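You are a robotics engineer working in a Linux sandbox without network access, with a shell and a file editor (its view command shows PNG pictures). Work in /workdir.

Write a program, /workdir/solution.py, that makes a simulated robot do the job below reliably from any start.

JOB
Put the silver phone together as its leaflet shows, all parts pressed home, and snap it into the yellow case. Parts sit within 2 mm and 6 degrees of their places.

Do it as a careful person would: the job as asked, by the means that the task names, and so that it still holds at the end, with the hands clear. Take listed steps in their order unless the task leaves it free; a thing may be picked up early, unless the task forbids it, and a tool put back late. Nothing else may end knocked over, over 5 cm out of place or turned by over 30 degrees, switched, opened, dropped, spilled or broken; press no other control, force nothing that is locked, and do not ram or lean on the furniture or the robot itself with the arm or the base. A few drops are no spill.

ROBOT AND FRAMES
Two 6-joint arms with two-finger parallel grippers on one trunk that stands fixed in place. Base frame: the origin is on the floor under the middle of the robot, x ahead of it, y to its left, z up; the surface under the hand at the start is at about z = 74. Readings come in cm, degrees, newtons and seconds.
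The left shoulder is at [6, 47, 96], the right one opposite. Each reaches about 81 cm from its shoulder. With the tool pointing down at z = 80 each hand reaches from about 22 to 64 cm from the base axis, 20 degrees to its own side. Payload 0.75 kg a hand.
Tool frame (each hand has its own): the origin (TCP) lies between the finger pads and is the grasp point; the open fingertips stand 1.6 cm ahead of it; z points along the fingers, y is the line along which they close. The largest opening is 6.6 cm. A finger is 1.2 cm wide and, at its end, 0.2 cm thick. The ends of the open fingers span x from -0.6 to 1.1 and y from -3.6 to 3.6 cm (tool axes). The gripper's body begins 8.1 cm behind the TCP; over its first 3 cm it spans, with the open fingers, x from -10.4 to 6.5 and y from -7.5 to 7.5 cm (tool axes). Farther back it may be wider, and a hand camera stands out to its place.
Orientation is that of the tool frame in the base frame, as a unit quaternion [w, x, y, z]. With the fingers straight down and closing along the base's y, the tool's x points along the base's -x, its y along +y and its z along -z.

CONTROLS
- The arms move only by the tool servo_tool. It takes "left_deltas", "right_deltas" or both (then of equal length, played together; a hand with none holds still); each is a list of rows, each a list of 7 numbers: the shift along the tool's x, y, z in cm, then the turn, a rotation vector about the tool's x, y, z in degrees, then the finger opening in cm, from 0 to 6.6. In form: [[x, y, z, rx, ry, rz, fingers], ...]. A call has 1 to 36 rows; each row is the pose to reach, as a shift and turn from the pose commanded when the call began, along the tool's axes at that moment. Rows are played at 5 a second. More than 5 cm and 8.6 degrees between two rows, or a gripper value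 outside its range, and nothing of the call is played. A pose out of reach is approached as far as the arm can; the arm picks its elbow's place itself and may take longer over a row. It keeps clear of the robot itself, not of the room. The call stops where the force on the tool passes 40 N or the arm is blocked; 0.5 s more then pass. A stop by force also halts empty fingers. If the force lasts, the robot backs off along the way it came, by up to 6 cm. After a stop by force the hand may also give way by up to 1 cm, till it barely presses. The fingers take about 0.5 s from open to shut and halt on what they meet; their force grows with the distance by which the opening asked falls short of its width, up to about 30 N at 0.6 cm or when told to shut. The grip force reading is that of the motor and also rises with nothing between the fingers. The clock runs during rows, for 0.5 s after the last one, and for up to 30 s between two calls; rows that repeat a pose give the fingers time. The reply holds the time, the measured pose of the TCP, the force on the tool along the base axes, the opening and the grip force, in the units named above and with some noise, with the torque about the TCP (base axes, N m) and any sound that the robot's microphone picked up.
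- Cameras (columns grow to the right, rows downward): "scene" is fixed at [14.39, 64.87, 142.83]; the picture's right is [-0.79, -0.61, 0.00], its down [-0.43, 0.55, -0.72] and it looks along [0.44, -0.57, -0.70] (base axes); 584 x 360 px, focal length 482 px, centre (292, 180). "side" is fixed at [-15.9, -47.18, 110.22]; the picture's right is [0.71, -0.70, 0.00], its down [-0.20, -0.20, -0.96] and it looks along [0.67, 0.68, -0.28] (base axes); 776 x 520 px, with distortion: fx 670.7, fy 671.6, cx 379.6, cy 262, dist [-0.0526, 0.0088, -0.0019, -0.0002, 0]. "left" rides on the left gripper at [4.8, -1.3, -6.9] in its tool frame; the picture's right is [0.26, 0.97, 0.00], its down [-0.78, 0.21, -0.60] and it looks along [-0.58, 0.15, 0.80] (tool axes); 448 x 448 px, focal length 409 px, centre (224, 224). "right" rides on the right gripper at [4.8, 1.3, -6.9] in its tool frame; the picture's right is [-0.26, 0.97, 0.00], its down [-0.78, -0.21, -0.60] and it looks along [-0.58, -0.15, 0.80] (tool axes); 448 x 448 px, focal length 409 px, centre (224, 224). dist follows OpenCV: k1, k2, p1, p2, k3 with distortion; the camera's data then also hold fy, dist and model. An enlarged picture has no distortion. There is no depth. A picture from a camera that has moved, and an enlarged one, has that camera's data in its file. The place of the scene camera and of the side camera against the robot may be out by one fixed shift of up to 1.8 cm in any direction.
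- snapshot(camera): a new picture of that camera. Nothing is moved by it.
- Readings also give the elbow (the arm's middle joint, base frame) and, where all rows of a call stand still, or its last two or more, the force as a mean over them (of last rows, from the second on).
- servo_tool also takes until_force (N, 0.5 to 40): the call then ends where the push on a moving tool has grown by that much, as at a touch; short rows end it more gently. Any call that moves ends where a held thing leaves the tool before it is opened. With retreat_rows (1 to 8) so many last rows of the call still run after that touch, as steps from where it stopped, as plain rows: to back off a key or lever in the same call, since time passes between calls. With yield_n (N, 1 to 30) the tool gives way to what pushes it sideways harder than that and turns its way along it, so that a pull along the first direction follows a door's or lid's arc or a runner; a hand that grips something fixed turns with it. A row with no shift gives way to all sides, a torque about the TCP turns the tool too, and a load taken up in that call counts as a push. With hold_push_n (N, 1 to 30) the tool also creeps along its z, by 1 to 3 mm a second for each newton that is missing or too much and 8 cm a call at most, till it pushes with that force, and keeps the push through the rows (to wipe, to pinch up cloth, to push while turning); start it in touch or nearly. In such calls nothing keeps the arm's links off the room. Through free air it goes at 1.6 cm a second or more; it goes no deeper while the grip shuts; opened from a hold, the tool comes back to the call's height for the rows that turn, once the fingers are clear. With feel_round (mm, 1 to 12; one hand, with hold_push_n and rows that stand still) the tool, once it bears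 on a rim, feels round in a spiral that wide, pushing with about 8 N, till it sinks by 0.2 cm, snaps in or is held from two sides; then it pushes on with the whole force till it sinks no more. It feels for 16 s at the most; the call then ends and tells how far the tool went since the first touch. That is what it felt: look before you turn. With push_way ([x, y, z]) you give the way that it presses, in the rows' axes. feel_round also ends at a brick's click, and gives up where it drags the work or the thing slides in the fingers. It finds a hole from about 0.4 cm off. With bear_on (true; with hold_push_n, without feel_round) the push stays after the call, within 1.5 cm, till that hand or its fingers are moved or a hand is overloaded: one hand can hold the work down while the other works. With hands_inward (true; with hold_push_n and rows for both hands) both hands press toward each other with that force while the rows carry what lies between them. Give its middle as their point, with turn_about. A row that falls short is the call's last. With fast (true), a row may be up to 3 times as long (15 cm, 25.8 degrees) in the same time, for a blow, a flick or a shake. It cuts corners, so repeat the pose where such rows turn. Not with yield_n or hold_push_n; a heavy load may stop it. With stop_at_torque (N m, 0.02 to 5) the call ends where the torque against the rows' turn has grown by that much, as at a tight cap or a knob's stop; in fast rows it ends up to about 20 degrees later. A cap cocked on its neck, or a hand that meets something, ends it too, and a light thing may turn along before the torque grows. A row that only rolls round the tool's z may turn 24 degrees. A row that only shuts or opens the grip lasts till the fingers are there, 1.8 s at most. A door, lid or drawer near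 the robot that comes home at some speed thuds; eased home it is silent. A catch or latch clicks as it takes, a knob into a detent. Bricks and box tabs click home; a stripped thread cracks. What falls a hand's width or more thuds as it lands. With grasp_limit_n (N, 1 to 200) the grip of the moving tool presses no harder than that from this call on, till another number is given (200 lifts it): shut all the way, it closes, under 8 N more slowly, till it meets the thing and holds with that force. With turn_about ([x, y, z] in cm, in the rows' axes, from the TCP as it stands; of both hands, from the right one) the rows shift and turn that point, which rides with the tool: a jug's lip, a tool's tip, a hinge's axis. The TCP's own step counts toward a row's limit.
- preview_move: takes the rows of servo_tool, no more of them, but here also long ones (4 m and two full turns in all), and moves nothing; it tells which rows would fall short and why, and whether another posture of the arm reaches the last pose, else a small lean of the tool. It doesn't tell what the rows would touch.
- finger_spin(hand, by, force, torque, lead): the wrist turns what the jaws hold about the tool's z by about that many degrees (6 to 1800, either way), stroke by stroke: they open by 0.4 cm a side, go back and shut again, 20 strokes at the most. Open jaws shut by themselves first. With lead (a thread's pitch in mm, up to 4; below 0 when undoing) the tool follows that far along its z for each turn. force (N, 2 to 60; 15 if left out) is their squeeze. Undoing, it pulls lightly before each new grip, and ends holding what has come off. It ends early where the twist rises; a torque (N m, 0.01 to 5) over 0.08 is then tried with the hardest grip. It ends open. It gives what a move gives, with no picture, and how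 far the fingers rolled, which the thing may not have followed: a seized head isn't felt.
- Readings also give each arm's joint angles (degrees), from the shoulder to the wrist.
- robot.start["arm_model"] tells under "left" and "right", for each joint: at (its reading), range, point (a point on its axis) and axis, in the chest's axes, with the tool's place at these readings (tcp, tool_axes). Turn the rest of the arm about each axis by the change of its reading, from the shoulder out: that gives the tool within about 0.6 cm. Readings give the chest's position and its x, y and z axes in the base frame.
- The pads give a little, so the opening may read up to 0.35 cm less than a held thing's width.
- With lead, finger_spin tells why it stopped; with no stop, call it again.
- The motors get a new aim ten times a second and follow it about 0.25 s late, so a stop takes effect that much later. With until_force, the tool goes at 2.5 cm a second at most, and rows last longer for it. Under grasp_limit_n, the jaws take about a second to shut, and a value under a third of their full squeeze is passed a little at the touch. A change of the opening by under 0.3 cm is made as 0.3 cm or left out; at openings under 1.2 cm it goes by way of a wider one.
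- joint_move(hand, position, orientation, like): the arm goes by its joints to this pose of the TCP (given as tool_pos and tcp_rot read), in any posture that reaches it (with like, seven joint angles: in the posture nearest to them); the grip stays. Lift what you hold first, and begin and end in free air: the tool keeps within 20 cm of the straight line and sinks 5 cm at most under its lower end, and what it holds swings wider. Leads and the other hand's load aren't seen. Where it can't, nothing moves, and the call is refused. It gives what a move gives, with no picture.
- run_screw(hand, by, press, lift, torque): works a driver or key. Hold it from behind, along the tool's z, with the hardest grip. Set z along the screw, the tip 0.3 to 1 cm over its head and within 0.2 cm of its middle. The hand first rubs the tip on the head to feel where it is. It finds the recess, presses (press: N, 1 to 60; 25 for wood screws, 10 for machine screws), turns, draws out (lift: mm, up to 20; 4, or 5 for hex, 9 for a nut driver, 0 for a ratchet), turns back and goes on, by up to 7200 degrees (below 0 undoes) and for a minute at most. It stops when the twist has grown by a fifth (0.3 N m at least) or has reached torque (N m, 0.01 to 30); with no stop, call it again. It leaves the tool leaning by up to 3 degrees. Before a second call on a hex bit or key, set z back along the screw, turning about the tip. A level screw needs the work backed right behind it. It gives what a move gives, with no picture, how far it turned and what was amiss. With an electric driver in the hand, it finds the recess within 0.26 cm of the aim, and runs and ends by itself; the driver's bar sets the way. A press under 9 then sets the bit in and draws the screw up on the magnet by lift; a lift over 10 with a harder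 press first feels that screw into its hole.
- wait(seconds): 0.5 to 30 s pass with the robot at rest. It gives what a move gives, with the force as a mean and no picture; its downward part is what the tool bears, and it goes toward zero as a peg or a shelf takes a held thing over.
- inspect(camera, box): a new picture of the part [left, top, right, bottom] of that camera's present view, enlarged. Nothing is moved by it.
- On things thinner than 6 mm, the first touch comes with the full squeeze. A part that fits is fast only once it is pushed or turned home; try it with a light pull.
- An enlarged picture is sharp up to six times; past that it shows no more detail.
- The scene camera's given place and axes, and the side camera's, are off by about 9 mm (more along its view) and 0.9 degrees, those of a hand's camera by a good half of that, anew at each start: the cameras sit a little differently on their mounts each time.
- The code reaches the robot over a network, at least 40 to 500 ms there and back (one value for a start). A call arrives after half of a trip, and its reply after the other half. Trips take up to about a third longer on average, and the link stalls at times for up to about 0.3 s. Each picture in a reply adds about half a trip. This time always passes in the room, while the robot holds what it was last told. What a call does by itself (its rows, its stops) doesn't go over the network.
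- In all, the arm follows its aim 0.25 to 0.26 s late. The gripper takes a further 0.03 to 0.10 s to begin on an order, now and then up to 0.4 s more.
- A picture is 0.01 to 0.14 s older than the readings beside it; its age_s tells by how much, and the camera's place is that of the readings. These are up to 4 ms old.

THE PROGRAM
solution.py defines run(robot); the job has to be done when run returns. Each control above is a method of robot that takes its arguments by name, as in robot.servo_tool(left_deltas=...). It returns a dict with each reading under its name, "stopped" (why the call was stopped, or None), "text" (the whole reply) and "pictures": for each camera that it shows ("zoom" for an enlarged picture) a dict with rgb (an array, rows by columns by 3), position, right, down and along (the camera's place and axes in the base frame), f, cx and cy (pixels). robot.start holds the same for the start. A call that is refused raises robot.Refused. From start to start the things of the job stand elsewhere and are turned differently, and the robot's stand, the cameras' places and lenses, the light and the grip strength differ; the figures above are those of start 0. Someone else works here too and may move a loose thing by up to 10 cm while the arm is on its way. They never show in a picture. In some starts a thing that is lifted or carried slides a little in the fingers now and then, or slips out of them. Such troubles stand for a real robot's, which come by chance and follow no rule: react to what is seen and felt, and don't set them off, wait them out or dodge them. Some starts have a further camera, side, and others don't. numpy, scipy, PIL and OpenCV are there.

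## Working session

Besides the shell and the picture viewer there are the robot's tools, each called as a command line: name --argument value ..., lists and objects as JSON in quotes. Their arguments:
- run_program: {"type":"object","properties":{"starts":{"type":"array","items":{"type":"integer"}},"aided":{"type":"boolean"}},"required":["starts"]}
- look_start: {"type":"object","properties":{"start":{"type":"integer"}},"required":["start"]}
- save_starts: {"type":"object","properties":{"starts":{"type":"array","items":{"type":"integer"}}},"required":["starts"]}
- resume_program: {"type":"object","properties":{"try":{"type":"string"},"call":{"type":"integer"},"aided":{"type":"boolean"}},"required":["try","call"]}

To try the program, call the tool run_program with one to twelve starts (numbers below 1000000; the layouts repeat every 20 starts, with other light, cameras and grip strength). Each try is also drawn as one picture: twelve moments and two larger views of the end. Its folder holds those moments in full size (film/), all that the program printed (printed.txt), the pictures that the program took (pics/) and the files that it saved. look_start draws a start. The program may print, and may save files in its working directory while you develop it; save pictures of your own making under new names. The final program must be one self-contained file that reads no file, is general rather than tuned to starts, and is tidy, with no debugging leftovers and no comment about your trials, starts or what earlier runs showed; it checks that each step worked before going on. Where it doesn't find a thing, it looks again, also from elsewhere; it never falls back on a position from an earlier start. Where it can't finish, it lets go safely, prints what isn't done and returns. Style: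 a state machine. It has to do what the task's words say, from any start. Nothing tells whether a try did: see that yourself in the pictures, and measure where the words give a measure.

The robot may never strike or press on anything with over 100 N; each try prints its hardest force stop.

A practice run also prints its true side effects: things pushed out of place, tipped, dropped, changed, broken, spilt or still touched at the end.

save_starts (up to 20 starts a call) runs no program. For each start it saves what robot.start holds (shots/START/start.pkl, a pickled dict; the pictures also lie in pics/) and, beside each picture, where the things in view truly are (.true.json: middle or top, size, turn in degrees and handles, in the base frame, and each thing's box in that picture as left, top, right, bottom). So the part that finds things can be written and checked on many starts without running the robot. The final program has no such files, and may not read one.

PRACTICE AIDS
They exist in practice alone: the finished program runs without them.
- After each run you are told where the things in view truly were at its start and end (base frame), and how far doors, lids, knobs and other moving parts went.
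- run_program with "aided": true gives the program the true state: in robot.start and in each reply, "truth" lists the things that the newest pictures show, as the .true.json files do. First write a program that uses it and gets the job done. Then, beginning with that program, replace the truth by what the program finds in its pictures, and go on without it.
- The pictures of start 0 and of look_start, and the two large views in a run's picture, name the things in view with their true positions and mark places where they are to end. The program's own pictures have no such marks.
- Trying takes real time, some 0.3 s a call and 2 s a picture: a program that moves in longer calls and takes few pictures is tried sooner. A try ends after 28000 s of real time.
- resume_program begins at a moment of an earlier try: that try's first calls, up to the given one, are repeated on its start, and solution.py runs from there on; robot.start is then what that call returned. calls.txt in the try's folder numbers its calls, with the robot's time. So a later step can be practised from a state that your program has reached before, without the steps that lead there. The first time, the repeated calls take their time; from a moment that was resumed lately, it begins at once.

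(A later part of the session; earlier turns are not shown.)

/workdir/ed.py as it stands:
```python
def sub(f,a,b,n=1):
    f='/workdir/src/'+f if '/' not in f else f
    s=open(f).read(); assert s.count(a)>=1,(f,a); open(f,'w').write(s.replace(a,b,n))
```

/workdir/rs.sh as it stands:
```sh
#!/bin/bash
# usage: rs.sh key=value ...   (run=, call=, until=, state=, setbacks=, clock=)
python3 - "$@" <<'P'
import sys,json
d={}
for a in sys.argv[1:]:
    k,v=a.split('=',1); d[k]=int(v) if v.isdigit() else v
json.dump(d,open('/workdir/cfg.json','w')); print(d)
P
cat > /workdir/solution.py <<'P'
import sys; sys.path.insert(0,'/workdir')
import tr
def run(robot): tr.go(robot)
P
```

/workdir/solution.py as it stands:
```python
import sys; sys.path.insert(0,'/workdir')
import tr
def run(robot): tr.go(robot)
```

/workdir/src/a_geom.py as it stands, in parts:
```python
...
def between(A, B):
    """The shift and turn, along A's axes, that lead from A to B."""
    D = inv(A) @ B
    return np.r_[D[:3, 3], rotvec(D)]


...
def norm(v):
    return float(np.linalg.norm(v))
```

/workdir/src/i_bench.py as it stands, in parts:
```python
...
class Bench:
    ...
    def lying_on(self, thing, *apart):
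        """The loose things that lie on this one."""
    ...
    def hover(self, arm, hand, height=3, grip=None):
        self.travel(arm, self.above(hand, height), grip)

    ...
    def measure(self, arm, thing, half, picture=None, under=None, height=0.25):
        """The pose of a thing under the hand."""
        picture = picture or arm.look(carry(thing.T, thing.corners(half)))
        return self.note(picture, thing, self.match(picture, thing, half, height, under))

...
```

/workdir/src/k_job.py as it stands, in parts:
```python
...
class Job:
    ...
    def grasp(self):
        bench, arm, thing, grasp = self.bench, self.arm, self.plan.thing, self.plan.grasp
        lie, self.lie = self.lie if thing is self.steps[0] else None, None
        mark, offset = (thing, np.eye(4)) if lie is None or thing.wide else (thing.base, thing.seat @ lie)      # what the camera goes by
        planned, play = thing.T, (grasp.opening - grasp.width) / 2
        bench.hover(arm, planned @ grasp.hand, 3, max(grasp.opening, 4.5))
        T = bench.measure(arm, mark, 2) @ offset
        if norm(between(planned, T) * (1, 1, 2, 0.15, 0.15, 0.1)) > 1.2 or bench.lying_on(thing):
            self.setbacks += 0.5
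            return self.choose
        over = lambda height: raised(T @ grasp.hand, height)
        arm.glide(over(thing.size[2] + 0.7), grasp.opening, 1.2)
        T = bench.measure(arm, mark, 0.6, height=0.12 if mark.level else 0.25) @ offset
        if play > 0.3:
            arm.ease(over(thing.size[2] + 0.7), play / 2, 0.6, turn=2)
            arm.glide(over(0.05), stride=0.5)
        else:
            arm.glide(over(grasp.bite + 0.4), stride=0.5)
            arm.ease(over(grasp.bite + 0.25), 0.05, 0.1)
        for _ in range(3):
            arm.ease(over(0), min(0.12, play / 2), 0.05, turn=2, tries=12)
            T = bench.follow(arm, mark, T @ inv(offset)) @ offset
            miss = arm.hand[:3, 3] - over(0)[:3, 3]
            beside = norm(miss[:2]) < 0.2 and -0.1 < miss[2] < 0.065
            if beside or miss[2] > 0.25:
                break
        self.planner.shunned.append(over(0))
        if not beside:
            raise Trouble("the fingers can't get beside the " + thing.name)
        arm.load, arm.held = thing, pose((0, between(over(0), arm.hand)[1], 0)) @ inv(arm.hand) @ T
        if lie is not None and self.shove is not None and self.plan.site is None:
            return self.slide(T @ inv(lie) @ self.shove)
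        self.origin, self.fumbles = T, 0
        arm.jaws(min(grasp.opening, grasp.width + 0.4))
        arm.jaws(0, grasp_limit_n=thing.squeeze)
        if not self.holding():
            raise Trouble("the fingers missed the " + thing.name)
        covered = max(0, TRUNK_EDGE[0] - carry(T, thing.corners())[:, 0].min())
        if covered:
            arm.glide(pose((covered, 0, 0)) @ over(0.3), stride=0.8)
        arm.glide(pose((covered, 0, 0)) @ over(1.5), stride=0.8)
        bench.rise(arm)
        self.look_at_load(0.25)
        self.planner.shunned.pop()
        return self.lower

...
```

```bash
cd /workdir && : > patch.py && cat src/b_vision.py; cat t45.py; cat dev.py; cat t40.py
```

```text
# ---------------------------------------------------------------- outlines in pictures

# How the inside of an outline differs in colour from what lies round it.
CONTRAST = {
    "any": (0, 0, 0), "light": (.33, .33, .33), "dark": (-.33, -.33, -.33), "yellow": (.4, .4, -.8),
    "red": (.8, -.4, -.4), "warm": (.7, 0, -.7), "green": (-.9, 1.2, -.3), "blue": (-.7, 0, .7), "pink": (.6, -.2, .7),
}
KEYS = list(CONTRAST)
WEIGHTS = np.array(list(CONTRAST.values()), np.float32)


def box(x, y, sx, sy, r=0.0):
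    """Corners, anticlockwise, of a rectangle with rounded corners."""
    points = []
    for k, (a, b) in enumerate([(1, 1), (-1, 1), (-1, -1), (1, -1)]):
        for t in np.radians(90 * k + (np.linspace(0, 90, 7) if r > 0.3 else np.array([0, 90] if r else [0]))):
            points.append((x + a * (sx / 2 - r) + r * math.cos(t), y + b * (sy / 2 - r) + r * math.sin(t)))
    return np.array(points)


def disc(x, y, r):
    t = np.linspace(0, 2 * math.pi, 16, endpoint=False)
    return np.c_[x + r * np.cos(t), y + r * np.sin(t)]


@dataclass
class Outline:
    """A closed edge at height z. A wall below it ends at 'foot'; seen from its open side, the edge shows there."""
    corners: np.ndarray
    z: float
    contrast: str
    foot: float = None
    hollow: bool = False
    tag: str = ""
    weight: float = 1.0


class Shape:
    """Points along a thing's outlines, and the blocks (low and high corner) of it that can hide them."""

    def __init__(self, outlines, spacing, blocks=(), counts=None):
        rows, self.tags, self.counts = [], [], []
        for o in outlines:
            for a, b in zip(o.corners, np.roll(o.corners, -1, axis=0)):
                length = norm(b - a)
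                n = counts[len(self.counts)] if counts else int(length / spacing + 0.5) * (length > 0.17)
                self.counts.append(n)
                for k in range(n):
                    along = (b - a) / length
                    p = (a + b) / 2 + along * (k - (n - 1) / 2) * (length - min(0.1, length / 2)) / n
                    rows.append([*p, o.z, o.z if o.foot is None else o.foot, along[1], -along[0],
                                 -1 if o.hollow else 1, KEYS.index(o.contrast), o.weight])
                    self.tags.append(o.tag)
        rows = np.array(rows)
        self.top, self.foot, self.side = rows[:, :3], rows[:, 3], rows[:, 6]
        self.out = np.c_[rows[:, 4:6], np.zeros(len(rows))]
        self.along = np.cross([0, 0, 1], self.out)
        self.key, self.weight = rows[:, 7].astype(int), rows[:, 8]
        self.tags = np.array(self.tags)
        self.blocks = np.array(blocks, float).reshape(-1, 2, 3)

    def seen_from(self, eye):
        """The edge points as they show from this place, and which of them are in plain view."""
        points = self.top.copy()
        facing = self.side * np.einsum("ij,ij->i", eye - points, self.out) > 0
        points[facing, 2] = self.foot[facing]
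        return points, ~hidden(points, eye, self.blocks)


def hidden(points, eye, blocks):
    ray = eye - points
    ray[np.abs(ray) < 1e-9] = 1e-9
    gone = np.zeros(len(points), bool)
    for low, high in blocks:
        a, b = (low + 0.01 - points) / ray, (high - 0.01 - points) / ray
        gone |= np.maximum(np.minimum(a, b).max(1), 0) < np.maximum(a, b).min(1)
    return gone


class Picture:
    """A picture, the pixels that show the room rather than the hand, and its camera's given pose."""

    def __init__(self, data):
        self.rgb = np.asarray(data["rgb"], np.float32)
        self.f, self.centre = data["f"], np.array([data["cx"], data["cy"]]) - 0.5
        axes = np.array([data["right"], data["down"], data["along"]]).T
        self.given = pose(data["position"], Rotation.from_matrix(axes).as_matrix())
        self.clear = np.ones(self.rgb.shape[:2], np.uint8)
        self.blurs = {}

    def project(self, points):
        return self.f * points[..., :2] / np.maximum(points[..., 2:], 0.3) + self.centre

    def blurred(self, level):
        if level not in self.blurs:
            self.blurs[level] = cv2.GaussianBlur(self.rgb, (0, 0), 0.6 * 2 ** level)
        return self.blurs[level]

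    def shows(self, pixels, margin=2):
        h, w = self.clear.shape
        u, v = np.round(pixels).astype(int).T
        inside = (u >= margin) & (u < w - margin) & (v >= margin) & (v < h - margin)
        return inside & (self.clear[v.clip(0, h - 1), u.clip(0, w - 1)] > 0)

    def cover(self, points, grow=0):
        """Marks the hull of these points (camera axes) as hidden."""
        hull = cv2.convexHull(np.round(self.project(points)).clip(-2e4, 2e4).astype(np.int32))
        cv2.fillConvexPoly(self.clear, hull, 0)
        if grow:
            cv2.polylines(self.clear, [hull], True, 0, int(2 * grow))

    def cover_beyond(self, normal):
        """Marks as hidden what lies behind the plane through the camera that has this normal."""
        v, u = np.ogrid[:self.clear.shape[0], :self.clear.shape[1]]
        self.clear[normal[0] * (u - self.centre[0]) + normal[1] * (v - self.centre[1]) + normal[2] * self.f < 0] = 0


def find_edges(picture, points, along, out, key, reach):
    """Looks across each edge (camera axes), up to 'reach' cm or 2 px to both sides.

    Gives the pixels found, the directions across, the contrast there and the reach in pixels."""
    pixels = picture.project(points)
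    way = picture.project(points + 0.01 * along) - pixels
    way /= np.linalg.norm(way, axis=1, keepdims=True) + 1e-12
    across = np.c_[way[:, 1], -way[:, 0]]
    across *= np.sign(np.einsum("ij,ij->i", across, picture.project(points + 0.01 * out) - pixels) + 1e-12)[:, None]
    span = max(2.0, reach * picture.f / np.median(points[:, 2]))
    level = max(0, round(math.log2(span / 5)))
    step = 0.5 * 2 ** level
    n = int(span / step) + 1
    offsets = np.arange(-n - 2, n + 3) * step
    profile = 0
    for side in (-2, 0, 2):
        grid = (pixels + side * step * way)[:, None] + offsets[None, :, None] * across[:, None]
        profile = profile + cv2.remap(picture.blurred(level), grid.astype(np.float32), None, cv2.INTER_CUBIC,
                                      borderMode=cv2.BORDER_REPLICATE) / 3
    gain = np.clip(100 / (profile.mean((1, 2), keepdims=True) + 1), 1, 2.2)       # for edges that lie in shadow
    change = (profile[:, :-2] - profile[:, 2:]) * 2.5 * gain
    response = np.where((key == 0)[:, None], np.linalg.norm(change, axis=2) * 0.577,
                        np.einsum("ijk,ik->ij", change, WEIGHTS[key]))
    left, mid, right = response[:, :-2], response[:, 1:-1], response[:, 2:]
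    peaks = np.where((mid > left) & (mid >= right) & (mid > 0), mid, 0)
    best = np.argmax(np.sqrt(peaks) * np.exp(-0.7 * (offsets[2:-2] / span) ** 2), axis=1)
    i = np.arange(len(points))
    a, b, c = left[i, best], mid[i, best], right[i, best]
    shift = offsets[2:-2][best] + step * np.clip(0.5 * (c - a) / np.maximum(2 * b - a - c, 1e-6), -0.5, 0.5)
    return pixels + shift[:, None] * across, across, peaks[i, best], span


@dataclass
class Fit:
    T: np.ndarray       # the thing in the camera's axes
    score: float        # share of the edges in view that were found where they belong
    seen: float         # share of the edges that are in view
    info: np.ndarray    # inverse covariance of a nudge of T, from the pictures alone
    pull: np.ndarray    # that matrix times the nudge that the pictures alone would ask for
    found: np.ndarray   # for each edge point: 1 found, 0 missing, nan out of view

    @property
    def merit(self):
        return self.score * min(1.0, 0.4 + self.seen)


def fuse(first, second):
    """The pose that best agrees with two fits, which are given in the same axes."""
    pull = first.pull + second.pull + second.info @ between(first.T, second.T)
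    return nudge(first.T, np.linalg.solve(first.info + second.info + np.diag([4, 4, 4, 0.01, 0.01, 0.01]), pull))


def edges_of(pictures, shape, T, reach, use=None):
    """For each picture: the shape's points in view, where their edges were found, and how sure that is."""
    points, visible = shape.seen_from(inv(T)[:3, 3])
    if use is not None:
        visible = visible & use
    inside = carry(T, points)
    for picture in pictures:
        i = np.flatnonzero(visible & picture.shows(picture.project(inside)) & (inside[:, 2] > 2))
        if len(i):
            pixels, across, contrast, span = find_edges(picture, inside[i], shape.along[i] @ T[:3, :3].T,
                                                        shape.out[i] @ T[:3, :3].T, shape.key[i], reach)
            sure = np.clip((contrast - 4) / 12, 0, 1) * picture.shows(pixels)
            yield picture, i, points[i], pixels, across, sure, span


def fit(pictures, shape, guess, spread, reaches=(0.3, 0.15, 0.07, 0.03, 0.015), use=None, start=None):
    """Lays the shape over pictures taken from one place. 'spread' tells how far the guess may be out."""
    T = (guess if start is None else start).copy()
    prior = np.diag(1 / np.square(spread))
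    found = np.full(len(shape.top), np.nan)
    for reach in reaches:
        views = list(edges_of(pictures, shape, T, reach, use))
        for round_ in range(5):
            info, pull = np.zeros((6, 6)), np.zeros(6)
            found[:] = np.nan
            for picture, i, points, pixels, across, sure, span in views:
                inside = carry(T, points)
                miss = np.einsum("ij,ij->i", pixels - picture.project(inside), across)
                slope = np.c_[across, -np.einsum("ij,ij->i", across, inside[:, :2]) / inside[:, 2]]
                slope = slope * (picture.f / inside[:, 2:]) @ T[:3, :3]
                J = np.c_[slope, np.radians(np.cross(points, slope))]
                scale = max(0.35, span * (0.5, 0.35, 0.25, 0.18, 0.18)[round_])
                w = shape.weight[i] * sure / (1 + (miss / scale) ** 2) ** 2 / (1.5 * scale) ** 2
                info += J.T @ (w[:, None] * J)
                pull += J.T @ (w * miss)
                near = np.abs(miss) < np.maximum(0.9, 0.02 * picture.f / inside[:, 2])
                found[i] = np.fmax(found[i], near * sure)
            step = np.linalg.solve(info + prior, pull + prior @ between(T, guess))
            T, pull = nudge(T, step), pull - info @ step
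    shown = ~np.isnan(found)
    score = np.average(found[shown], weights=shape.weight[shown]) if shown.any() else 0.0
    return Fit(T, float(score), float(shape.weight[shown].sum() / shape.weight.sum()), info, pull, found)


def from_above(picture, plane, half, cell):
    """The picture as a map of the x-y plane of 'plane' (camera axes), and which cells of it are in view."""
    n = 2 * int(half / cell) + 1
    K = np.array([[picture.f, 0, picture.centre[0]], [0, picture.f, picture.centre[1]], [0, 0, 1]])
    H = K @ plane[:3, [0, 1, 3]] @ np.array([[cell, 0, -(n // 2) * cell], [0, cell, -(n // 2) * cell], [0, 0, 1]])
    level = max(0, round(math.log2(0.7 * cell * picture.f / max(plane[2, 3], 8))))
    flags = cv2.INTER_LINEAR | cv2.WARP_INVERSE_MAP
    view = cv2.warpPerspective(picture.blurred(level), H, (n, n), flags=flags, borderMode=cv2.BORDER_REPLICATE)
    clear = cv2.warpPerspective(picture.clear * 255, H, (n, n), flags=flags) > 250
    v, u = np.mgrid[:n, :n]
    return view, clear & (H[2, 0] * u + H[2, 1] * v + H[2, 2] > 2)


def search(picture, shape, plane, half, yaws, cell, count=3, use=None):
    """Poses on 'plane' (camera axes), within 'half' cm of its origin, at which the shape's edges match best."""
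    eye = inv(plane)[:3, 3]
    level = float(np.median(shape.top[:, 2]))
    pad = int((np.linalg.norm(shape.top[:, :2], axis=1).max() + 1) / cell) + 2
    n = 2 * int(half / cell) + 1
    view, clear = from_above(picture, plane @ pose((0, 0, level)), (n // 2 + pad + 0.5) * cell, cell)
    clear = cv2.erode(clear.astype(np.uint8), np.ones((3, 3), np.uint8))
    gx, gy = cv2.Sobel(view, cv2.CV_32F, 1, 0) / 4, cv2.Sobel(view, cv2.CV_32F, 0, 1) / 4
    maps = {}

    def response(key, sector):
        sector %= 12 if key == 0 else 24
        if (key, sector) not in maps:
            c, s = math.cos(sector * math.pi / 12), math.sin(sector * math.pi / 12)
            if key == 0:
                size = np.sqrt((gx * gx + gy * gy).mean(2))
                part = np.sqrt(np.square(c * gx + s * gy).mean(2))
            else:
                x, y = gx @ WEIGHTS[key], gy @ WEIGHTS[key]
                size, part = np.hypot(x, y), np.maximum(-(c * x + s * y), 0)
            match = ((part / (size + 1e-3)) ** 8 * size / (size + 12) * clear).astype(np.float32)
            maps[key, sector] = 0.5 * (match + cv2.dilate(match, np.ones((3, 3), np.uint8))) + 0.15 * (1 - clear)
        return maps[key, sector]

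    best, best_yaw = np.zeros((n, n), np.float32), np.zeros((n, n), np.float32)
    for yaw in yaws:
        turn = flat(0, 0, 0, yaw)
        points, visible = shape.seen_from(carry(inv(turn), eye))
        i = np.flatnonzero(visible if use is None else visible & use)
        i = i[np.linspace(0, len(i) - 1, min(len(i), 130)).astype(int)]
        points, out = carry(turn, points[i]), shape.out[i] @ turn[:3, :3].T
        spots = points[:, :2] + (points[:, :2] - eye[:2]) * (points[:, 2:] - level) / (eye[2] - points[:, 2:])
        spots = np.round(spots / cell).astype(int).clip(-pad, pad) + pad
        sectors = np.round(np.arctan2(out[:, 1], out[:, 0]) * 12 / math.pi).astype(int)
        total = np.zeros((n, n), np.float32)
        for (u, v), key, sector, w in zip(spots, shape.key[i], sectors, shape.weight[i] / shape.weight[i].sum()):
            total += np.float32(w) * response(key, sector)[v:v + n, u:u + n]
        best_yaw[total > best] = yaw
        best = np.maximum(best, total)
    results = []
    for _ in range(count):
        v, u = np.unravel_index(np.argmax(best), best.shape)
        results.append((float(best[v, u]), plane @ flat((u - n // 2) * cell, (v - n // 2) * cell, 0, best_yaw[v, u])))
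        cv2.circle(best, (int(u), int(v)), max(2, pad // 5), 0, -1)
    return results
from t40 import *
job,V=views('055_start49'); b=job.bench; L,R=b.arms
print(L.limits.T, L.home, R.home)
def facing(p,az,el,roll):
    z=np.array([np.cos(np.radians(az))*np.cos(np.radians(el)),np.sin(np.radians(az))*np.cos(np.radians(el)),np.sin(np.radians(el))])
    x=np.array([0,0,1.])-z*z[2]; x/=norm(x)
    return pose(p,np.c_[x,np.cross(z,x),z])@flat(0,0,0,roll)
for p in [(35,0,86),(42,0,86),(48,0,86),(42,0,95)]:
  for arm,az in ((L,-90),(R,90)):
    for el in (0,-20):
      print(p,arm.side,el,[ (r,None if (q:=arm.angles_for(facing(p,az,el,r),5)) is None else q.round().astype(int).tolist()) for r in (0,90,180,270)])
import glob,pickle,sys
for _f in sorted(glob.glob('/workdir/src/[a-w]_*.py')): exec(compile(open(_f).read(),_f,'exec'))
from vu import sheet
def draw(pic,shape,T,found=None,crop=True,size=None,r=1):
    im=pic.rgb.astype(np.uint8).copy()
    im[pic.clear==0]=im[pic.clear==0]//2+np.array([0,0,60],np.uint8)
    P,vis=shape.seen_from(inv(T)[:3,3]); px=pic.project(carry(T,P))
    x0=y0=0; k=1
    if crop:
        lo=np.maximum(px.min(0)-25,0).astype(int); hi=np.minimum(px.max(0)+25,im.shape[1::-1]).astype(int)
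        if (hi-lo).min()>10: im=im[lo[1]:hi[1],lo[0]:hi[0]]; px=px-lo
    if size:
        k=size/max(im.shape[:2]); im=cv2.resize(im,None,fx=k,fy=k,interpolation=cv2.INTER_CUBIC if k>1 else cv2.INTER_AREA); px=(px+.5)*k-.5
    im=np.ascontiguousarray(im)
    for j in np.flatnonzero(vis):
        c=(255,0,255) if found is None else (0,255,255) if np.isnan(found[j]) else (0,255,0) if found[j]>.5 else (255,0,0)
        cv2.circle(im,tuple(np.round(px[j].clip(-9999,9999)*16).astype(int).tolist()),int(r*16),c,-1,cv2.LINE_AA,4)
    return im
def truthT(t): return flat(t['centre'][0],t['centre'][1],t['foot_top_z'][0],t['yaw'])
def ortho(pic,T,z,half,cell,grid=1.0):
    v,c=from_above(pic,T@pose((0,0,z)),half,cell); v=np.ascontiguousarray(v[::-1].astype(np.uint8)); n=len(v)
    for k in range(-int(half/grid),int(half/grid)+1):
        p=int(round(n//2+k*grid/cell))
        for j in range(-int(half/grid),int(half/grid)+1):
            q=int(round(n//2+j*grid/cell)); cv2.drawMarker(v,(p,q),(255,0,0) if k and j else (0,255,0),cv2.MARKER_CROSS,5,1)
    return v
def Q(q): return Rotation.from_quat([q[1],q[2],q[3],q[0]]).as_matrix()
import json,time
np.set_printoptions(precision=2,suppress=True,linewidth=200)
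def loadpic(fn):
    d=json.load(open(fn[:-4]+'.json')); d['rgb']=cv2.imread(fn)[:,:,::-1]; return d
def truth_of(n):
    out={}
    for f in glob.glob(f'/workdir/shots/{n%20}/pics/*.true.json'):
        d=json.load(open(f))
        for t in (d if isinstance(d,list) else d['things']):
            if 'yaw' in t: out[t['name'],round(t['centre'][1]/20) if 'square parts' in t['name'] else 0]=t
    return list(out.values())
def offline(n,run='022'):
    class R: start=pickle.load(open(f'/workdir/shots/{n}/start.pkl','rb'))
    A={s:Arm(R,s) for s in ('left','right')}
    P=[A[f.split('_')[-1][:-4]].adopt(Picture(loadpic(f))) for f in sorted(glob.glob(f'/workdir/runs/{run}_start{n}/pics/*.png')) if f.split('_')[-1][:-4] in A]
    return R,A,P
import sys; sys.path.insert(0,'/workdir')
from dev import *
import dev
sys.modules['__main__'].__dict__.update({k:v for k,v in dev.__dict__.items() if not k.startswith('__')})
def views(run):
    job,V=pickle.load(open(f'runs/{run}/views.pkl','rb'))
    for p in V: p.rgb=p.rgb.astype(np.float32)
    return job,V
if __name__=='__main__':
    ims=[]
    for run in sys.argv[1:]:
        job,V=views(run)
        ims+=[np.clip(p.rgb*(0.5+0.5*p.clear[...,None]),0,255).astype(np.uint8) for p in V[:16]]
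    sheet(ims,'v/a.jpg',4,320)
```

```bash
cd /workdir && cp -r src old/src_ctx9 && python3 - <<'P'
from ed import sub
sub('k_job.py','''        bench.hover(arm, planned @ grasp.hand, 3, max(grasp.opening, 4.5))
        T = bench.measure(arm, mark, 2) @ offset
        if norm(between(planned, T) * (1, 1, 2, 0.15, 0.15, 0.1)) > 1.2 or bench.lying_on(thing):
            self.setbacks += 0.5
            return self.choose
''','''        shunned = self.planner.shunned
        shunned.append(planned @ grasp.hand)        # until it has worked
        bench.hover(arm, planned @ grasp.hand, 3, max(grasp.opening, 4.5))
        T = bench.measure(arm, mark, 2) @ offset
        if norm(between(planned, T) * (1, 1, 2, 0.15, 0.15, 0.1)) > 1.2 or bench.lying_on(thing):
            self.setbacks += 0.5
            shunned.pop()
            return self.choose
''')
sub('k_job.py','''        self.planner.shunned.append(over(0))
''','''        shunned[-1] = over(0)
''')
sub('k_job.py','''        self.planner.shunned.pop()
        return self.lower''','''        shunned.pop()
        return self.lower''')
P
./rs.sh setbacks=7 views=1 clock=2600; cat ls.py; cat ed.py
```

```text
{'setbacks': 7, 'views': 1, 'clock': 2600}
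# short summary of run logs: python3 ls.py 040 [starts...]
import sys,glob,re
run=sys.argv[1]
for d in sorted(glob.glob(f'/workdir/runs/{run}_start*'),key=lambda s:int(s.split('start')[1])):
    n=d.split('start')[1]
    if len(sys.argv)>2 and n not in sys.argv[2:]: continue
    try: L=open(d+'/log.txt').read().split('\n')
    except OSError: print(n,'no log'); continue
    out=[]; st=''; t=0
    for l in L:
        m=re.match(r'\[(\d+)\] t=(\d+) (\w+) (\S+)',l)
        if m:
            st=f'{m[1]}:{m[3].lower()} {m[4]}'; t=m[2]
            if m[3]=='NEXT_STEP': out.append('+'+m[4][:4])
            if m[3]=='GRASP': out.append('g')
            if m[3]=='PRESS': out.append('p')
        elif 'MISS on' in l: out.append('M')
        elif 'FUSED' in l: out.append('f')
        elif 'TROUBLE' in l: out.append(f'\n   !{st}:{l.split("TROUBLE")[1][:70]}\n  ')
        elif l.startswith('  plan') and 'site' in l: w=l.split(); out.append(f'mv({w[1]},{w[2][0]})')
        elif 'thud' in l or 'crack' in l: out.append('<'+l.strip()[:50]+'>')
    print(n,f't={t}',''.join(o if len(o)==1 else ' '+o+' ' for o in out).replace('  ',' '))
def sub(f,a,b,n=1):
    f='/workdir/src/'+f if '/' not in f else f
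    s=open(f).read(); assert s.count(a)>=1,(f,a); open(f,'w').write(s.replace(a,b,n))
```

run_program --starts '[40,44,49,50,52,41,43,46]' --aided true

```text
start 40: the program ran to its end; ended at 2404 s after 1750 calls; force stops 0; side effects: none; picture: runs/060_start40/film.png
truly, at the start (base frame, cm): yellow phone case middle [48.8, 7.9, 74.4], turned -98.0 degrees; earpiece speaker middle [36.4, 33.9, 75.5], turned 19.0 degrees; square loudspeaker middle [46.5, -13.7, 75.5], turned -113.0 degrees; vibration motor middle [45.4, -19.1, 75.5], turned -21.0 degrees; silver phone frame middle [34.5, 6.3, 74.3], turned -106.0 degrees; green logic board middle [47.4, 26.4, 75.4], turned -71.0 degrees; steel shield lid middle [46.9, 32.1, 75.4], turned -57.0 degrees; camera module middle [45.0, 36.7, 75.5], turned -80.0 degrees; blue charging board middle [48.3, -6.1, 75.2], turned 94.0 degrees; slim red battery middle [46.9, -4.6, 74.6], turned -10.0 degrees; black touch screen middle [54.8, -15.3, 75.4], turned -104.0 degrees; square parts board middle [51.4, -14.6, 74.6], turned -101.0 degrees; square parts board middle [42.2, 30.0, 74.6], turned -71.0 degrees; smartphone leaflet middle [67.1, 22.0, 87.3], turned -97.0 degrees; blue silicone pad middle [42.0, -48.8, 75.4], turned -88.0 degrees
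truly, at the end (base frame, cm): yellow phone case middle [48.8, 7.9, 74.4], turned -98.0 degrees; earpiece speaker middle [28.2, 4.9, 74.3], turned -86.0 degrees; square loudspeaker middle [46.5, -13.7, 75.5], turned -113.0 degrees; vibration motor middle [45.4, -19.1, 75.5], turned -21.0 degrees; silver phone frame middle [29.8, -0.1, 74.3], turned -85.0 degrees; green logic board middle [29.6, 2.8, 74.3], turned -85.0 degrees; steel shield lid middle [29.5, 2.8, 74.5], turned -86.0 degrees; camera module middle [30.7, 5.1, 74.3], turned -85.0 degrees; blue charging board middle [48.3, -6.1, 75.2], turned 94.0 degrees; slim red battery middle [46.9, -4.6, 74.6], turned -10.0 degrees; black touch screen middle [54.8, -15.3, 75.4], turned -104.0 degrees; square parts board middle [42.1, 30.0, 74.6], turned -71.0 degrees; green plug middle [47.1, 57.1, 74.5], turned -90.0 degrees; smartphone leaflet middle [67.1, 22.0, 87.3], turned -97.0 degrees; green plug middle [47.1, 63.9, 74.5], turned -90.0 degrees; green lead middle [35.9, 60.5, 74.2]
Pressed home: logic board
Pressed home: shield lid
[199] lower earpiece: Setback: stopped in row 14 (left hand): the held thing left the tool; the commanded pose is now the measured one
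Pressed home: earpiece
Pressed home: camera module
[502] choose charger: Setback: the charging board is nowhere to be seen
[710] choose charger: Setback: the charging board is nowhere to be seen
[918] choose charger: Setback: the charging board is nowhere to be seen
[1126] choose charger: Setback: the charging board is nowhere to be seen
[1337] choose charger: Setback: the charging board is nowhere to be seen
[1546] choose charger: Setback: the charging board is nowhere to be seen
[1750] choose charger: Setback: the charging board is nowhere to be seen
stopped by cfg
calls 1750 pics 1098 clock 2402

start 44: the program ran to its end; ended at 859 s after 554 calls; force stops 0; side effects: none; picture: runs/060_start44/film.png
truly, at the start (base frame, cm): yellow phone case middle [50.7, -6.8, 74.7], turned 151.0 degrees; earpiece speaker middle [40.1, 15.0, 75.5], turned 0.0 degrees; square loudspeaker middle [41.0, -33.9, 75.5], turned -112.0 degrees; vibration motor middle [40.0, -39.3, 75.5], turned -20.0 degrees; silver phone frame middle [36.3, -16.1, 74.3], turned -84.0 degrees; green logic board middle [48.1, 4.5, 75.4], turned -90.0 degrees; steel shield lid middle [49.5, 10.0, 75.4], turned -76.0 degrees; camera module middle [49.1, 15.0, 75.5], turned -99.0 degrees; blue charging board middle [41.9, -28.5, 75.5], turned -92.0 degrees; slim red battery middle [52.5, -1.6, 74.5], turned 72.0 degrees; black touch screen middle [49.3, -35.4, 75.4], turned -103.0 degrees; square parts board middle [44.3, 9.5, 74.6], turned -90.0 degrees; square parts board middle [45.9, -34.8, 74.6], turned -100.0 degrees; smartphone leaflet middle [71.1, -21.3, 87.3], turned -95.0 degrees
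truly, at the end (base frame, cm): yellow phone case middle [41.3, -13.4, 74.4], turned 151.0 degrees; earpiece speaker middle [46.4, -14.8, 74.5], turned 151.0 degrees; square loudspeaker middle [36.0, -12.2, 74.5], turned -29.0 degrees; vibration motor middle [37.6, -9.3, 74.5], turned 151.0 degrees; silver phone frame middle [41.3, -13.4, 74.5], turned 151.0 degrees; green logic board middle [43.8, -14.8, 74.4], turned 151.0 degrees; steel shield lid middle [43.9, -14.7, 74.8], turned 151.0 degrees; camera module middle [45.2, -17.0, 74.5], turned 151.0 degrees; blue charging board middle [36.9, -10.7, 74.5], turned 151.0 degrees; slim red battery middle [40.1, -12.8, 74.5], turned 151.0 degrees; black touch screen middle [41.3, -13.4, 75.0], turned 151.0 degrees; green lead middle [35.9, 40.5, 74.2]; square parts board middle [45.9, -34.8, 74.6], turned -100.0 degrees; square parts board middle [44.3, 9.6, 74.6], turned -90.0 degrees
Pressed home: logic board
Pressed home: shield lid
Pressed home: earpiece
Pressed home: camera module
Pressed home: charging board
Pressed home: vibration motor
Pressed home: loudspeaker
[418] grasp battery: Setback: the battery isn't where it was
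Pressed home: battery
Pressed home: screen
Pressed home: phone
The phone is put together and sits in its case.
calls 554 pics 161 clock 859

start 49: the program ran to its end; ended at 851 s after 511 calls; force stops 0; side effects: none; picture: runs/060_start49/film.png
truly, at the start (base frame, cm): yellow phone case middle [48.3, -5.9, 74.4], turned -89.0 degrees; earpiece speaker middle [39.8, 19.7, 75.5], turned -5.0 degrees; square loudspeaker middle [40.3, -29.3, 75.5], turned -77.0 degrees; vibration motor middle [42.6, -34.3, 75.5], turned 15.0 degrees; silver phone frame middle [29.4, -6.4, 74.3], turned -80.0 degrees; green logic board middle [46.8, 8.5, 75.4], turned -95.0 degrees; steel shield lid middle [48.7, 13.9, 75.4], turned -81.0 degrees; camera module middle [48.8, 18.9, 75.5], turned -104.0 degrees; blue charging board middle [38.0, -24.3, 75.5], turned -57.0 degrees; slim red battery middle [55.4, 30.1, 74.2], turned 77.0 degrees; black touch screen middle [48.0, -25.7, 75.4], turned -68.0 degrees; square parts board middle [43.5, 13.8, 74.6], turned -95.0 degrees; square parts board middle [44.8, -27.2, 74.6], turned -65.0 degrees; smartphone leaflet middle [68.5, -8.0, 87.3], turned -89.0 degrees; long parts board middle [49.3, -63.8, 74.6], turned -90.0 degrees; green plug middle [42.2, 42.1, 74.5], turned -90.0 degrees
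truly, at the end (base frame, cm): yellow phone case middle [48.3, -5.9, 74.4], turned -89.0 degrees; earpiece speaker middle [47.0, -0.8, 74.4], turned -89.0 degrees; square loudspeaker middle [49.9, -11.1, 74.5], turned -88.0 degrees; vibration motor middle [46.6, -11.1, 74.5], turned -90.0 degrees; silver phone frame middle [48.3, -5.9, 74.5], turned -89.0 degrees; green logic board middle [48.3, -3.0, 74.4], turned -89.0 degrees; steel shield lid middle [48.2, -3.0, 74.6], turned -89.0 degrees; camera module middle [49.5, -0.8, 74.5], turned -89.0 degrees; blue charging board middle [48.1, -11.1, 74.5], turned -89.0 degrees; slim red battery middle [48.3, -7.2, 74.5], turned -89.0 degrees; black touch screen middle [48.3, -5.9, 74.9], turned -89.0 degrees; green lead middle [30.9, 45.5, 74.2]; green plug middle [42.2, 42.1, 74.5], turned -90.0 degrees; square parts board middle [44.8, -27.2, 74.6], turned -65.0 degrees; green plug middle [42.2, 48.9, 74.5], turned -90.0 degrees; square parts board middle [43.4, 13.9, 74.6], turned -95.0 degrees
Pressed home: logic board
Pressed home: shield lid
Pressed home: earpiece
Pressed home: camera module
Pressed home: charging board
Pressed home: vibration motor
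Pressed home: loudspeaker
Pressed home: battery
Pressed home: screen
Pressed home: phone
The phone is put together and sits in its case.
calls 511 pics 150 clock 851

start 50: the program ran to its end; ended at 754 s after 515 calls; force stops 0; side effects: none; picture: runs/060_start50/film.png
truly, at the start (base frame, cm): yellow phone case middle [46.7, -8.4, 74.4], turned -98.0 degrees; earpiece speaker middle [30.8, 19.6, 75.5], turned 17.0 degrees; square loudspeaker middle [35.0, -31.5, 75.5], turned -78.0 degrees; vibration motor middle [37.3, -36.5, 75.5], turned 14.0 degrees; silver phone frame middle [29.1, -7.2, 74.3], turned -106.0 degrees; green logic board middle [41.4, 11.8, 75.4], turned -73.0 degrees; steel shield lid middle [41.2, 17.5, 75.4], turned -59.0 degrees; camera module middle [39.6, 22.2, 75.5], turned -79.0 degrees; blue charging board middle [32.8, -26.5, 75.5], turned -58.0 degrees; slim red battery middle [35.8, 20.2, 74.7], turned 13.0 degrees; black touch screen middle [42.8, -28.0, 75.4], turned -69.0 degrees; square parts board middle [36.4, 15.5, 74.6], turned -73.0 degrees; square parts board middle [39.6, -29.4, 74.6], turned -66.0 degrees; smartphone leaflet middle [68.7, -10.8, 87.3], turned -110.0 degrees; blue silicone pad middle [37.0, -63.8, 75.4], turned -88.0 degrees; open red phone middle [45.2, -63.8, 75.6], turned -93.0 degrees
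truly, at the end (base frame, cm): yellow phone case middle [46.7, -8.4, 74.4], turned -98.0 degrees; earpiece speaker middle [46.2, -3.1, 74.5], turned -99.0 degrees; square loudspeaker middle [47.5, -13.8, 74.5], turned -98.0 degrees; vibration motor middle [44.2, -13.3, 74.5], turned -99.0 degrees; silver phone frame middle [46.7, -8.4, 74.5], turned -98.0 degrees; green logic board middle [47.1, -5.5, 74.4], turned -98.0 degrees; steel shield lid middle [47.0, -5.5, 74.6], turned -97.0 degrees; camera module middle [48.7, -3.5, 74.5], turned -99.0 degrees; blue charging board middle [45.7, -13.5, 74.5], turned -98.0 degrees; slim red battery middle [46.5, -9.7, 74.5], turned -98.0 degrees; black touch screen middle [46.7, -8.4, 74.9], turned -98.0 degrees; green lead middle [30.9, 45.5, 74.2]; square parts board middle [39.6, -29.5, 74.6], turned -66.0 degrees; green plug middle [42.1, 42.1, 74.5], turned -90.0 degrees; square parts board middle [36.3, 15.6, 74.6], turned -73.0 degrees; green plug middle [42.1, 48.9, 74.5], turned -90.0 degrees
Pressed home: logic board
Pressed home: shield lid
Pressed home: earpiece
Pressed home: camera module
Pressed home: charging board
Pressed home: vibration motor
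Pressed home: loudspeaker
[387] grasp battery: Setback: the fingers can't get beside the battery
Pressed home: battery
Pressed home: screen
Pressed home: phone
The phone is put together and sits in its case.
calls 515 pics 156 clock 754

start 52: the program ran to its end; ended at 774 s after 459 calls; force stops 0; side effects: none; picture: runs/060_start52/film.png
truly, at the start (base frame, cm): yellow phone case middle [44.7, 6.7, 74.4], turned -85.0 degrees; earpiece speaker middle [31.2, 36.0, 75.5], turned -21.0 degrees; square loudspeaker middle [32.3, -12.4, 75.5], turned -120.0 degrees; vibration motor middle [30.6, -17.6, 75.5], turned -28.0 degrees; silver phone frame middle [32.8, 7.5, 74.3], turned -91.0 degrees; green logic board middle [34.9, 23.3, 75.4], turned -111.0 degrees; steel shield lid middle [38.2, 27.9, 75.4], turned -97.0 degrees; camera module middle [39.6, 32.7, 75.5], turned -120.0 degrees; blue charging board middle [34.0, -7.1, 75.5], turned -100.0 degrees; slim red battery middle [24.4, 14.8, 74.2], turned -143.0 degrees; black touch screen middle [40.4, -15.0, 75.4], turned -111.0 degrees; square parts board middle [37.1, -13.9, 74.6], turned -108.0 degrees; square parts board middle [33.1, 29.3, 74.6], turned -111.0 degrees; smartphone leaflet middle [67.4, 17.1, 87.3], turned -74.0 degrees; blue silicone pad middle [37.0, -48.8, 75.4], turned -88.0 degrees; open red phone middle [45.2, -48.8, 75.6], turned -93.0 degrees
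truly, at the end (base frame, cm): yellow phone case middle [44.7, 6.7, 74.4], turned -85.0 degrees; earpiece speaker middle [31.6, 12.2, 74.3], turned -97.0 degrees; square loudspeaker middle [32.3, -12.4, 75.5], turned -120.0 degrees; vibration motor middle [29.9, 2.0, 74.4], turned -93.0 degrees; silver phone frame middle [32.2, 7.0, 74.3], turned -97.0 degrees; green logic board middle [32.6, 9.9, 74.3], turned -97.0 degrees; steel shield lid middle [32.5, 9.9, 74.5], turned -96.0 degrees; camera module middle [34.1, 11.9, 74.3], turned -97.0 degrees; blue charging board middle [31.4, 1.8, 74.3], turned -96.0 degrees; slim red battery middle [24.4, 14.8, 74.2], turned -143.0 degrees; black touch screen middle [40.4, -15.0, 75.4], turned -111.0 degrees; square parts board middle [37.1, -13.9, 74.6], turned -108.0 degrees; square parts board middle [33.1, 29.3, 74.6], turned -111.0 degrees; blue silicone pad middle [37.0, -48.8, 75.4], turned -88.0 degrees; open red phone middle [45.2, -48.8, 75.6], turned -93.0 degrees; long parts board middle [49.3, -48.8, 74.6], turned -90.0 degrees
Pressed home: logic board
Pressed home: shield lid
Pressed home: earpiece
Pressed home: camera module
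Pressed home: charging board
Not yet in its seat: vibration motor
Not yet in its seat: vibration motor
[376] grasp motor: Setback: the fingers can't get beside the vibration motor
Not yet in its seat: vibration motor
[393] grasp motor: Setback: stopped in row 3 (left hand): the held thing left the tool; the commanded pose is now the measured one
Not yet in its seat: vibration motor
[416] grasp motor: Setback: the fingers missed the vibration motor
Not yet in its seat: vibration motor
[449] grasp motor: Setback: stopped in row 5 (left hand): the held thing left the tool; the commanded pose is now the measured one
Not yet in its seat: vibration motor
stopped by cfg
calls 459 pics 138 clock 773

start 41: the program ran to its end; ended at 851 s after 605 calls; force stops 0; side effects: none; picture: runs/060_start41/film.png
truly, at the start (base frame, cm): yellow phone case middle [51.6, -1.9, 74.4], turned 92.0 degrees; earpiece speaker middle [44.4, 30.2, 75.5], turned 2.0 degrees; square loudspeaker middle [30.2, -15.1, 75.5], turned -97.0 degrees; vibration motor middle [30.7, -20.5, 75.5], turned -5.0 degrees; silver phone frame middle [35.0, 9.3, 74.3], turned -96.0 degrees; green logic board middle [52.7, 20.0, 75.4], turned -88.0 degrees; steel shield lid middle [53.9, 25.5, 75.4], turned -74.0 degrees; camera module middle [53.4, 30.5, 75.5], turned -97.0 degrees; blue charging board middle [29.7, -9.6, 75.5], turned -77.0 degrees; slim red battery middle [33.7, 18.9, 74.6], turned -131.0 degrees; black touch screen middle [38.7, -14.3, 75.4], turned -88.0 degrees; square parts board middle [48.8, 24.8, 74.6], turned -88.0 degrees; square parts board middle [35.2, -14.6, 74.6], turned -85.0 degrees; smartphone leaflet middle [73.2, 6.3, 87.3], turned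 -83.0 degrees; green plug middle [47.2, 52.1, 74.5], turned -90.0 degrees
truly, at the end (base frame, cm): yellow phone case middle [34.0, 19.4, 74.4], turned 92.0 degrees; earpiece speaker middle [35.4, 14.3, 74.5], turned 92.0 degrees; square loudspeaker middle [32.3, 24.5, 74.5], turned -88.0 degrees; vibration motor middle [35.6, 24.7, 74.4], turned 92.0 degrees; silver phone frame middle [34.0, 19.4, 74.5], turned 92.0 degrees; green logic board middle [34.1, 16.5, 74.4], turned 92.0 degrees; steel shield lid middle [34.2, 16.5, 74.6], turned 92.0 degrees; camera module middle [32.9, 14.2, 74.5], turned 92.0 degrees; blue charging board middle [34.0, 24.6, 74.5], turned 92.0 degrees; slim red battery middle [33.9, 20.7, 74.5], turned 92.0 degrees; black touch screen middle [34.0, 19.4, 74.9], turned 92.0 degrees; square parts board middle [35.2, -14.6, 74.6], turned -85.0 degrees; green lead middle [35.9, 55.5, 74.2]; square parts board middle [48.7, 24.9, 74.6], turned -88.0 degrees; blue silicone pad middle [42.0, -53.8, 75.4], turned -88.0 degrees; green plug middle [47.2, 52.1, 74.5], turned -90.0 degrees
Pressed home: logic board
Pressed home: shield lid
Pressed home: earpiece
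Pressed home: camera module
Pressed home: charging board
Pressed home: vibration motor
Pressed home: loudspeaker
Pressed home: battery
Pressed home: screen
Pressed home: phone
The phone is put together and sits in its case.
calls 605 pics 163 clock 852

start 43: the program ran to its end; ended at 854 s after 583 calls; force stops 0; side effects: none; picture: runs/060_start43/film.png
truly, at the start (base frame, cm): yellow phone case middle [51.4, -5.6, 74.4], turned -43.0 degrees; earpiece speaker middle [33.5, 21.8, 75.5], turned 16.0 degrees; square loudspeaker middle [40.1, -29.4, 75.5], turned -98.0 degrees; vibration motor middle [40.5, -34.9, 75.5], turned -6.0 degrees; silver phone frame middle [37.8, -6.8, 74.3], turned -90.0 degrees; green logic board middle [44.1, 13.9, 75.4], turned -74.0 degrees; steel shield lid middle [44.0, 19.6, 75.4], turned -60.0 degrees; camera module middle [42.2, 24.3, 75.5], turned -83.0 degrees; blue charging board middle [39.7, -23.9, 75.5], turned -78.0 degrees; slim red battery middle [40.9, 8.8, 74.6], turned 12.0 degrees; black touch screen middle [48.6, -28.8, 75.4], turned -89.0 degrees; square parts board middle [45.1, -29.0, 74.6], turned -86.0 degrees; square parts board middle [39.1, 17.7, 74.6], turned -74.0 degrees; smartphone leaflet middle [73.3, -6.6, 87.3], turned -98.0 degrees
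truly, at the end (base frame, cm): yellow phone case middle [40.3, -13.0, 74.4], turned -23.0 degrees; earpiece speaker middle [35.0, -12.1, 74.4], turned -23.0 degrees; square loudspeaker middle [45.7, -13.7, 74.5], turned 157.0 degrees; vibration motor middle [44.3, -16.7, 74.5], turned -25.0 degrees; silver phone frame middle [40.3, -13.0, 74.5], turned -23.0 degrees; green logic board middle [37.6, -11.9, 74.4], turned -23.0 degrees; steel shield lid middle [37.6, -11.9, 74.6], turned -23.0 degrees; camera module middle [36.0, -9.8, 74.5], turned -24.0 degrees; blue charging board middle [45.0, -15.3, 74.5], turned -23.0 degrees; slim red battery middle [41.5, -13.5, 74.5], turned -23.0 degrees; black touch screen middle [40.3, -13.0, 74.9], turned -23.0 degrees; green lead middle [35.9, 45.5, 74.2]; square parts board middle [45.1, -29.0, 74.6], turned -86.0 degrees; square parts board middle [39.1, 17.7, 74.6], turned -74.0 degrees; green plug middle [47.2, 42.1, 74.5], turned -90.0 degrees; green plug middle [47.2, 48.9, 74.5], turned -90.0 degrees
Pressed home: logic board
Not yet in its seat: shield lid
Pressed home: shield lid
Pressed home: earpiece
Pressed home: camera module
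Pressed home: charging board
Pressed home: vibration motor
Pressed home: loudspeaker
Pressed home: battery
Pressed home: screen
Not yet in its seat: phone
Pressed home: phone
The phone is put together and sits in its case.
calls 583 pics 163 clock 854

start 46: the program ran to its end; ended at 809 s after 552 calls; force stops 0; side effects: none; picture: runs/060_start46/film.png
truly, at the start (base frame, cm): yellow phone case middle [52.9, 3.9, 74.4], turned -93.0 degrees; earpiece speaker middle [40.8, 30.6, 75.5], turned -18.0 degrees; square loudspeaker middle [40.3, -14.5, 75.5], turned -119.0 degrees; vibration motor middle [38.7, -19.8, 75.5], turned -27.0 degrees; silver phone frame middle [41.8, 3.6, 74.3], turned -105.0 degrees; green logic board middle [45.1, 18.2, 75.4], turned -108.0 degrees; steel shield lid middle [48.2, 23.0, 75.4], turned -94.0 degrees; camera module middle [49.3, 27.8, 75.5], turned -117.0 degrees; blue charging board middle [41.9, -9.3, 75.5], turned -99.0 degrees; slim red battery middle [55.8, 6.5, 75.1], turned -159.0 degrees; black touch screen middle [48.4, -17.0, 75.4], turned -110.0 degrees; square parts board middle [45.1, -16.0, 74.6], turned -107.0 degrees; square parts board middle [43.1, 24.1, 74.6], turned -108.0 degrees; smartphone leaflet middle [73.6, -5.0, 87.3], turned -91.0 degrees
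truly, at the end (base frame, cm): yellow phone case middle [41.2, 39.2, 74.4], turned -13.0 degrees; earpiece speaker middle [35.9, 39.1, 74.4], turned -13.0 degrees; square loudspeaker middle [46.6, 39.6, 74.5], turned 167.0 degrees; vibration motor middle [45.9, 36.3, 74.4], turned -11.0 degrees; silver phone frame middle [41.2, 39.2, 74.5], turned -13.0 degrees; green logic board middle [38.4, 39.8, 74.4], turned -12.0 degrees; steel shield lid middle [38.4, 39.7, 74.6], turned -12.0 degrees; camera module middle [36.4, 41.5, 74.5], turned -12.0 degrees; blue charging board middle [46.2, 37.8, 74.5], turned -12.0 degrees; slim red battery middle [42.5, 38.9, 74.5], turned -13.0 degrees; black touch screen middle [41.2, 39.2, 74.9], turned -13.0 degrees; square parts board middle [43.1, 24.1, 74.6], turned -108.0 degrees; green lead middle [40.9, 55.5, 74.2]; square parts board middle [45.1, -16.0, 74.6], turned -107.0 degrees; blue silicone pad middle [47.0, -53.8, 75.4], turned -88.0 degrees; green plug middle [52.2, 52.1, 74.5], turned -90.0 degrees
Pressed home: logic board
Pressed home: shield lid
Pressed home: earpiece
Pressed home: camera module
Pressed home: charging board
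Pressed home: vibration motor
Pressed home: loudspeaker
Pressed home: battery
Pressed home: screen
Not yet in its seat: phone
Pressed home: phone
The phone is put together and sits in its case.
calls 552 pics 164 clock 809
```

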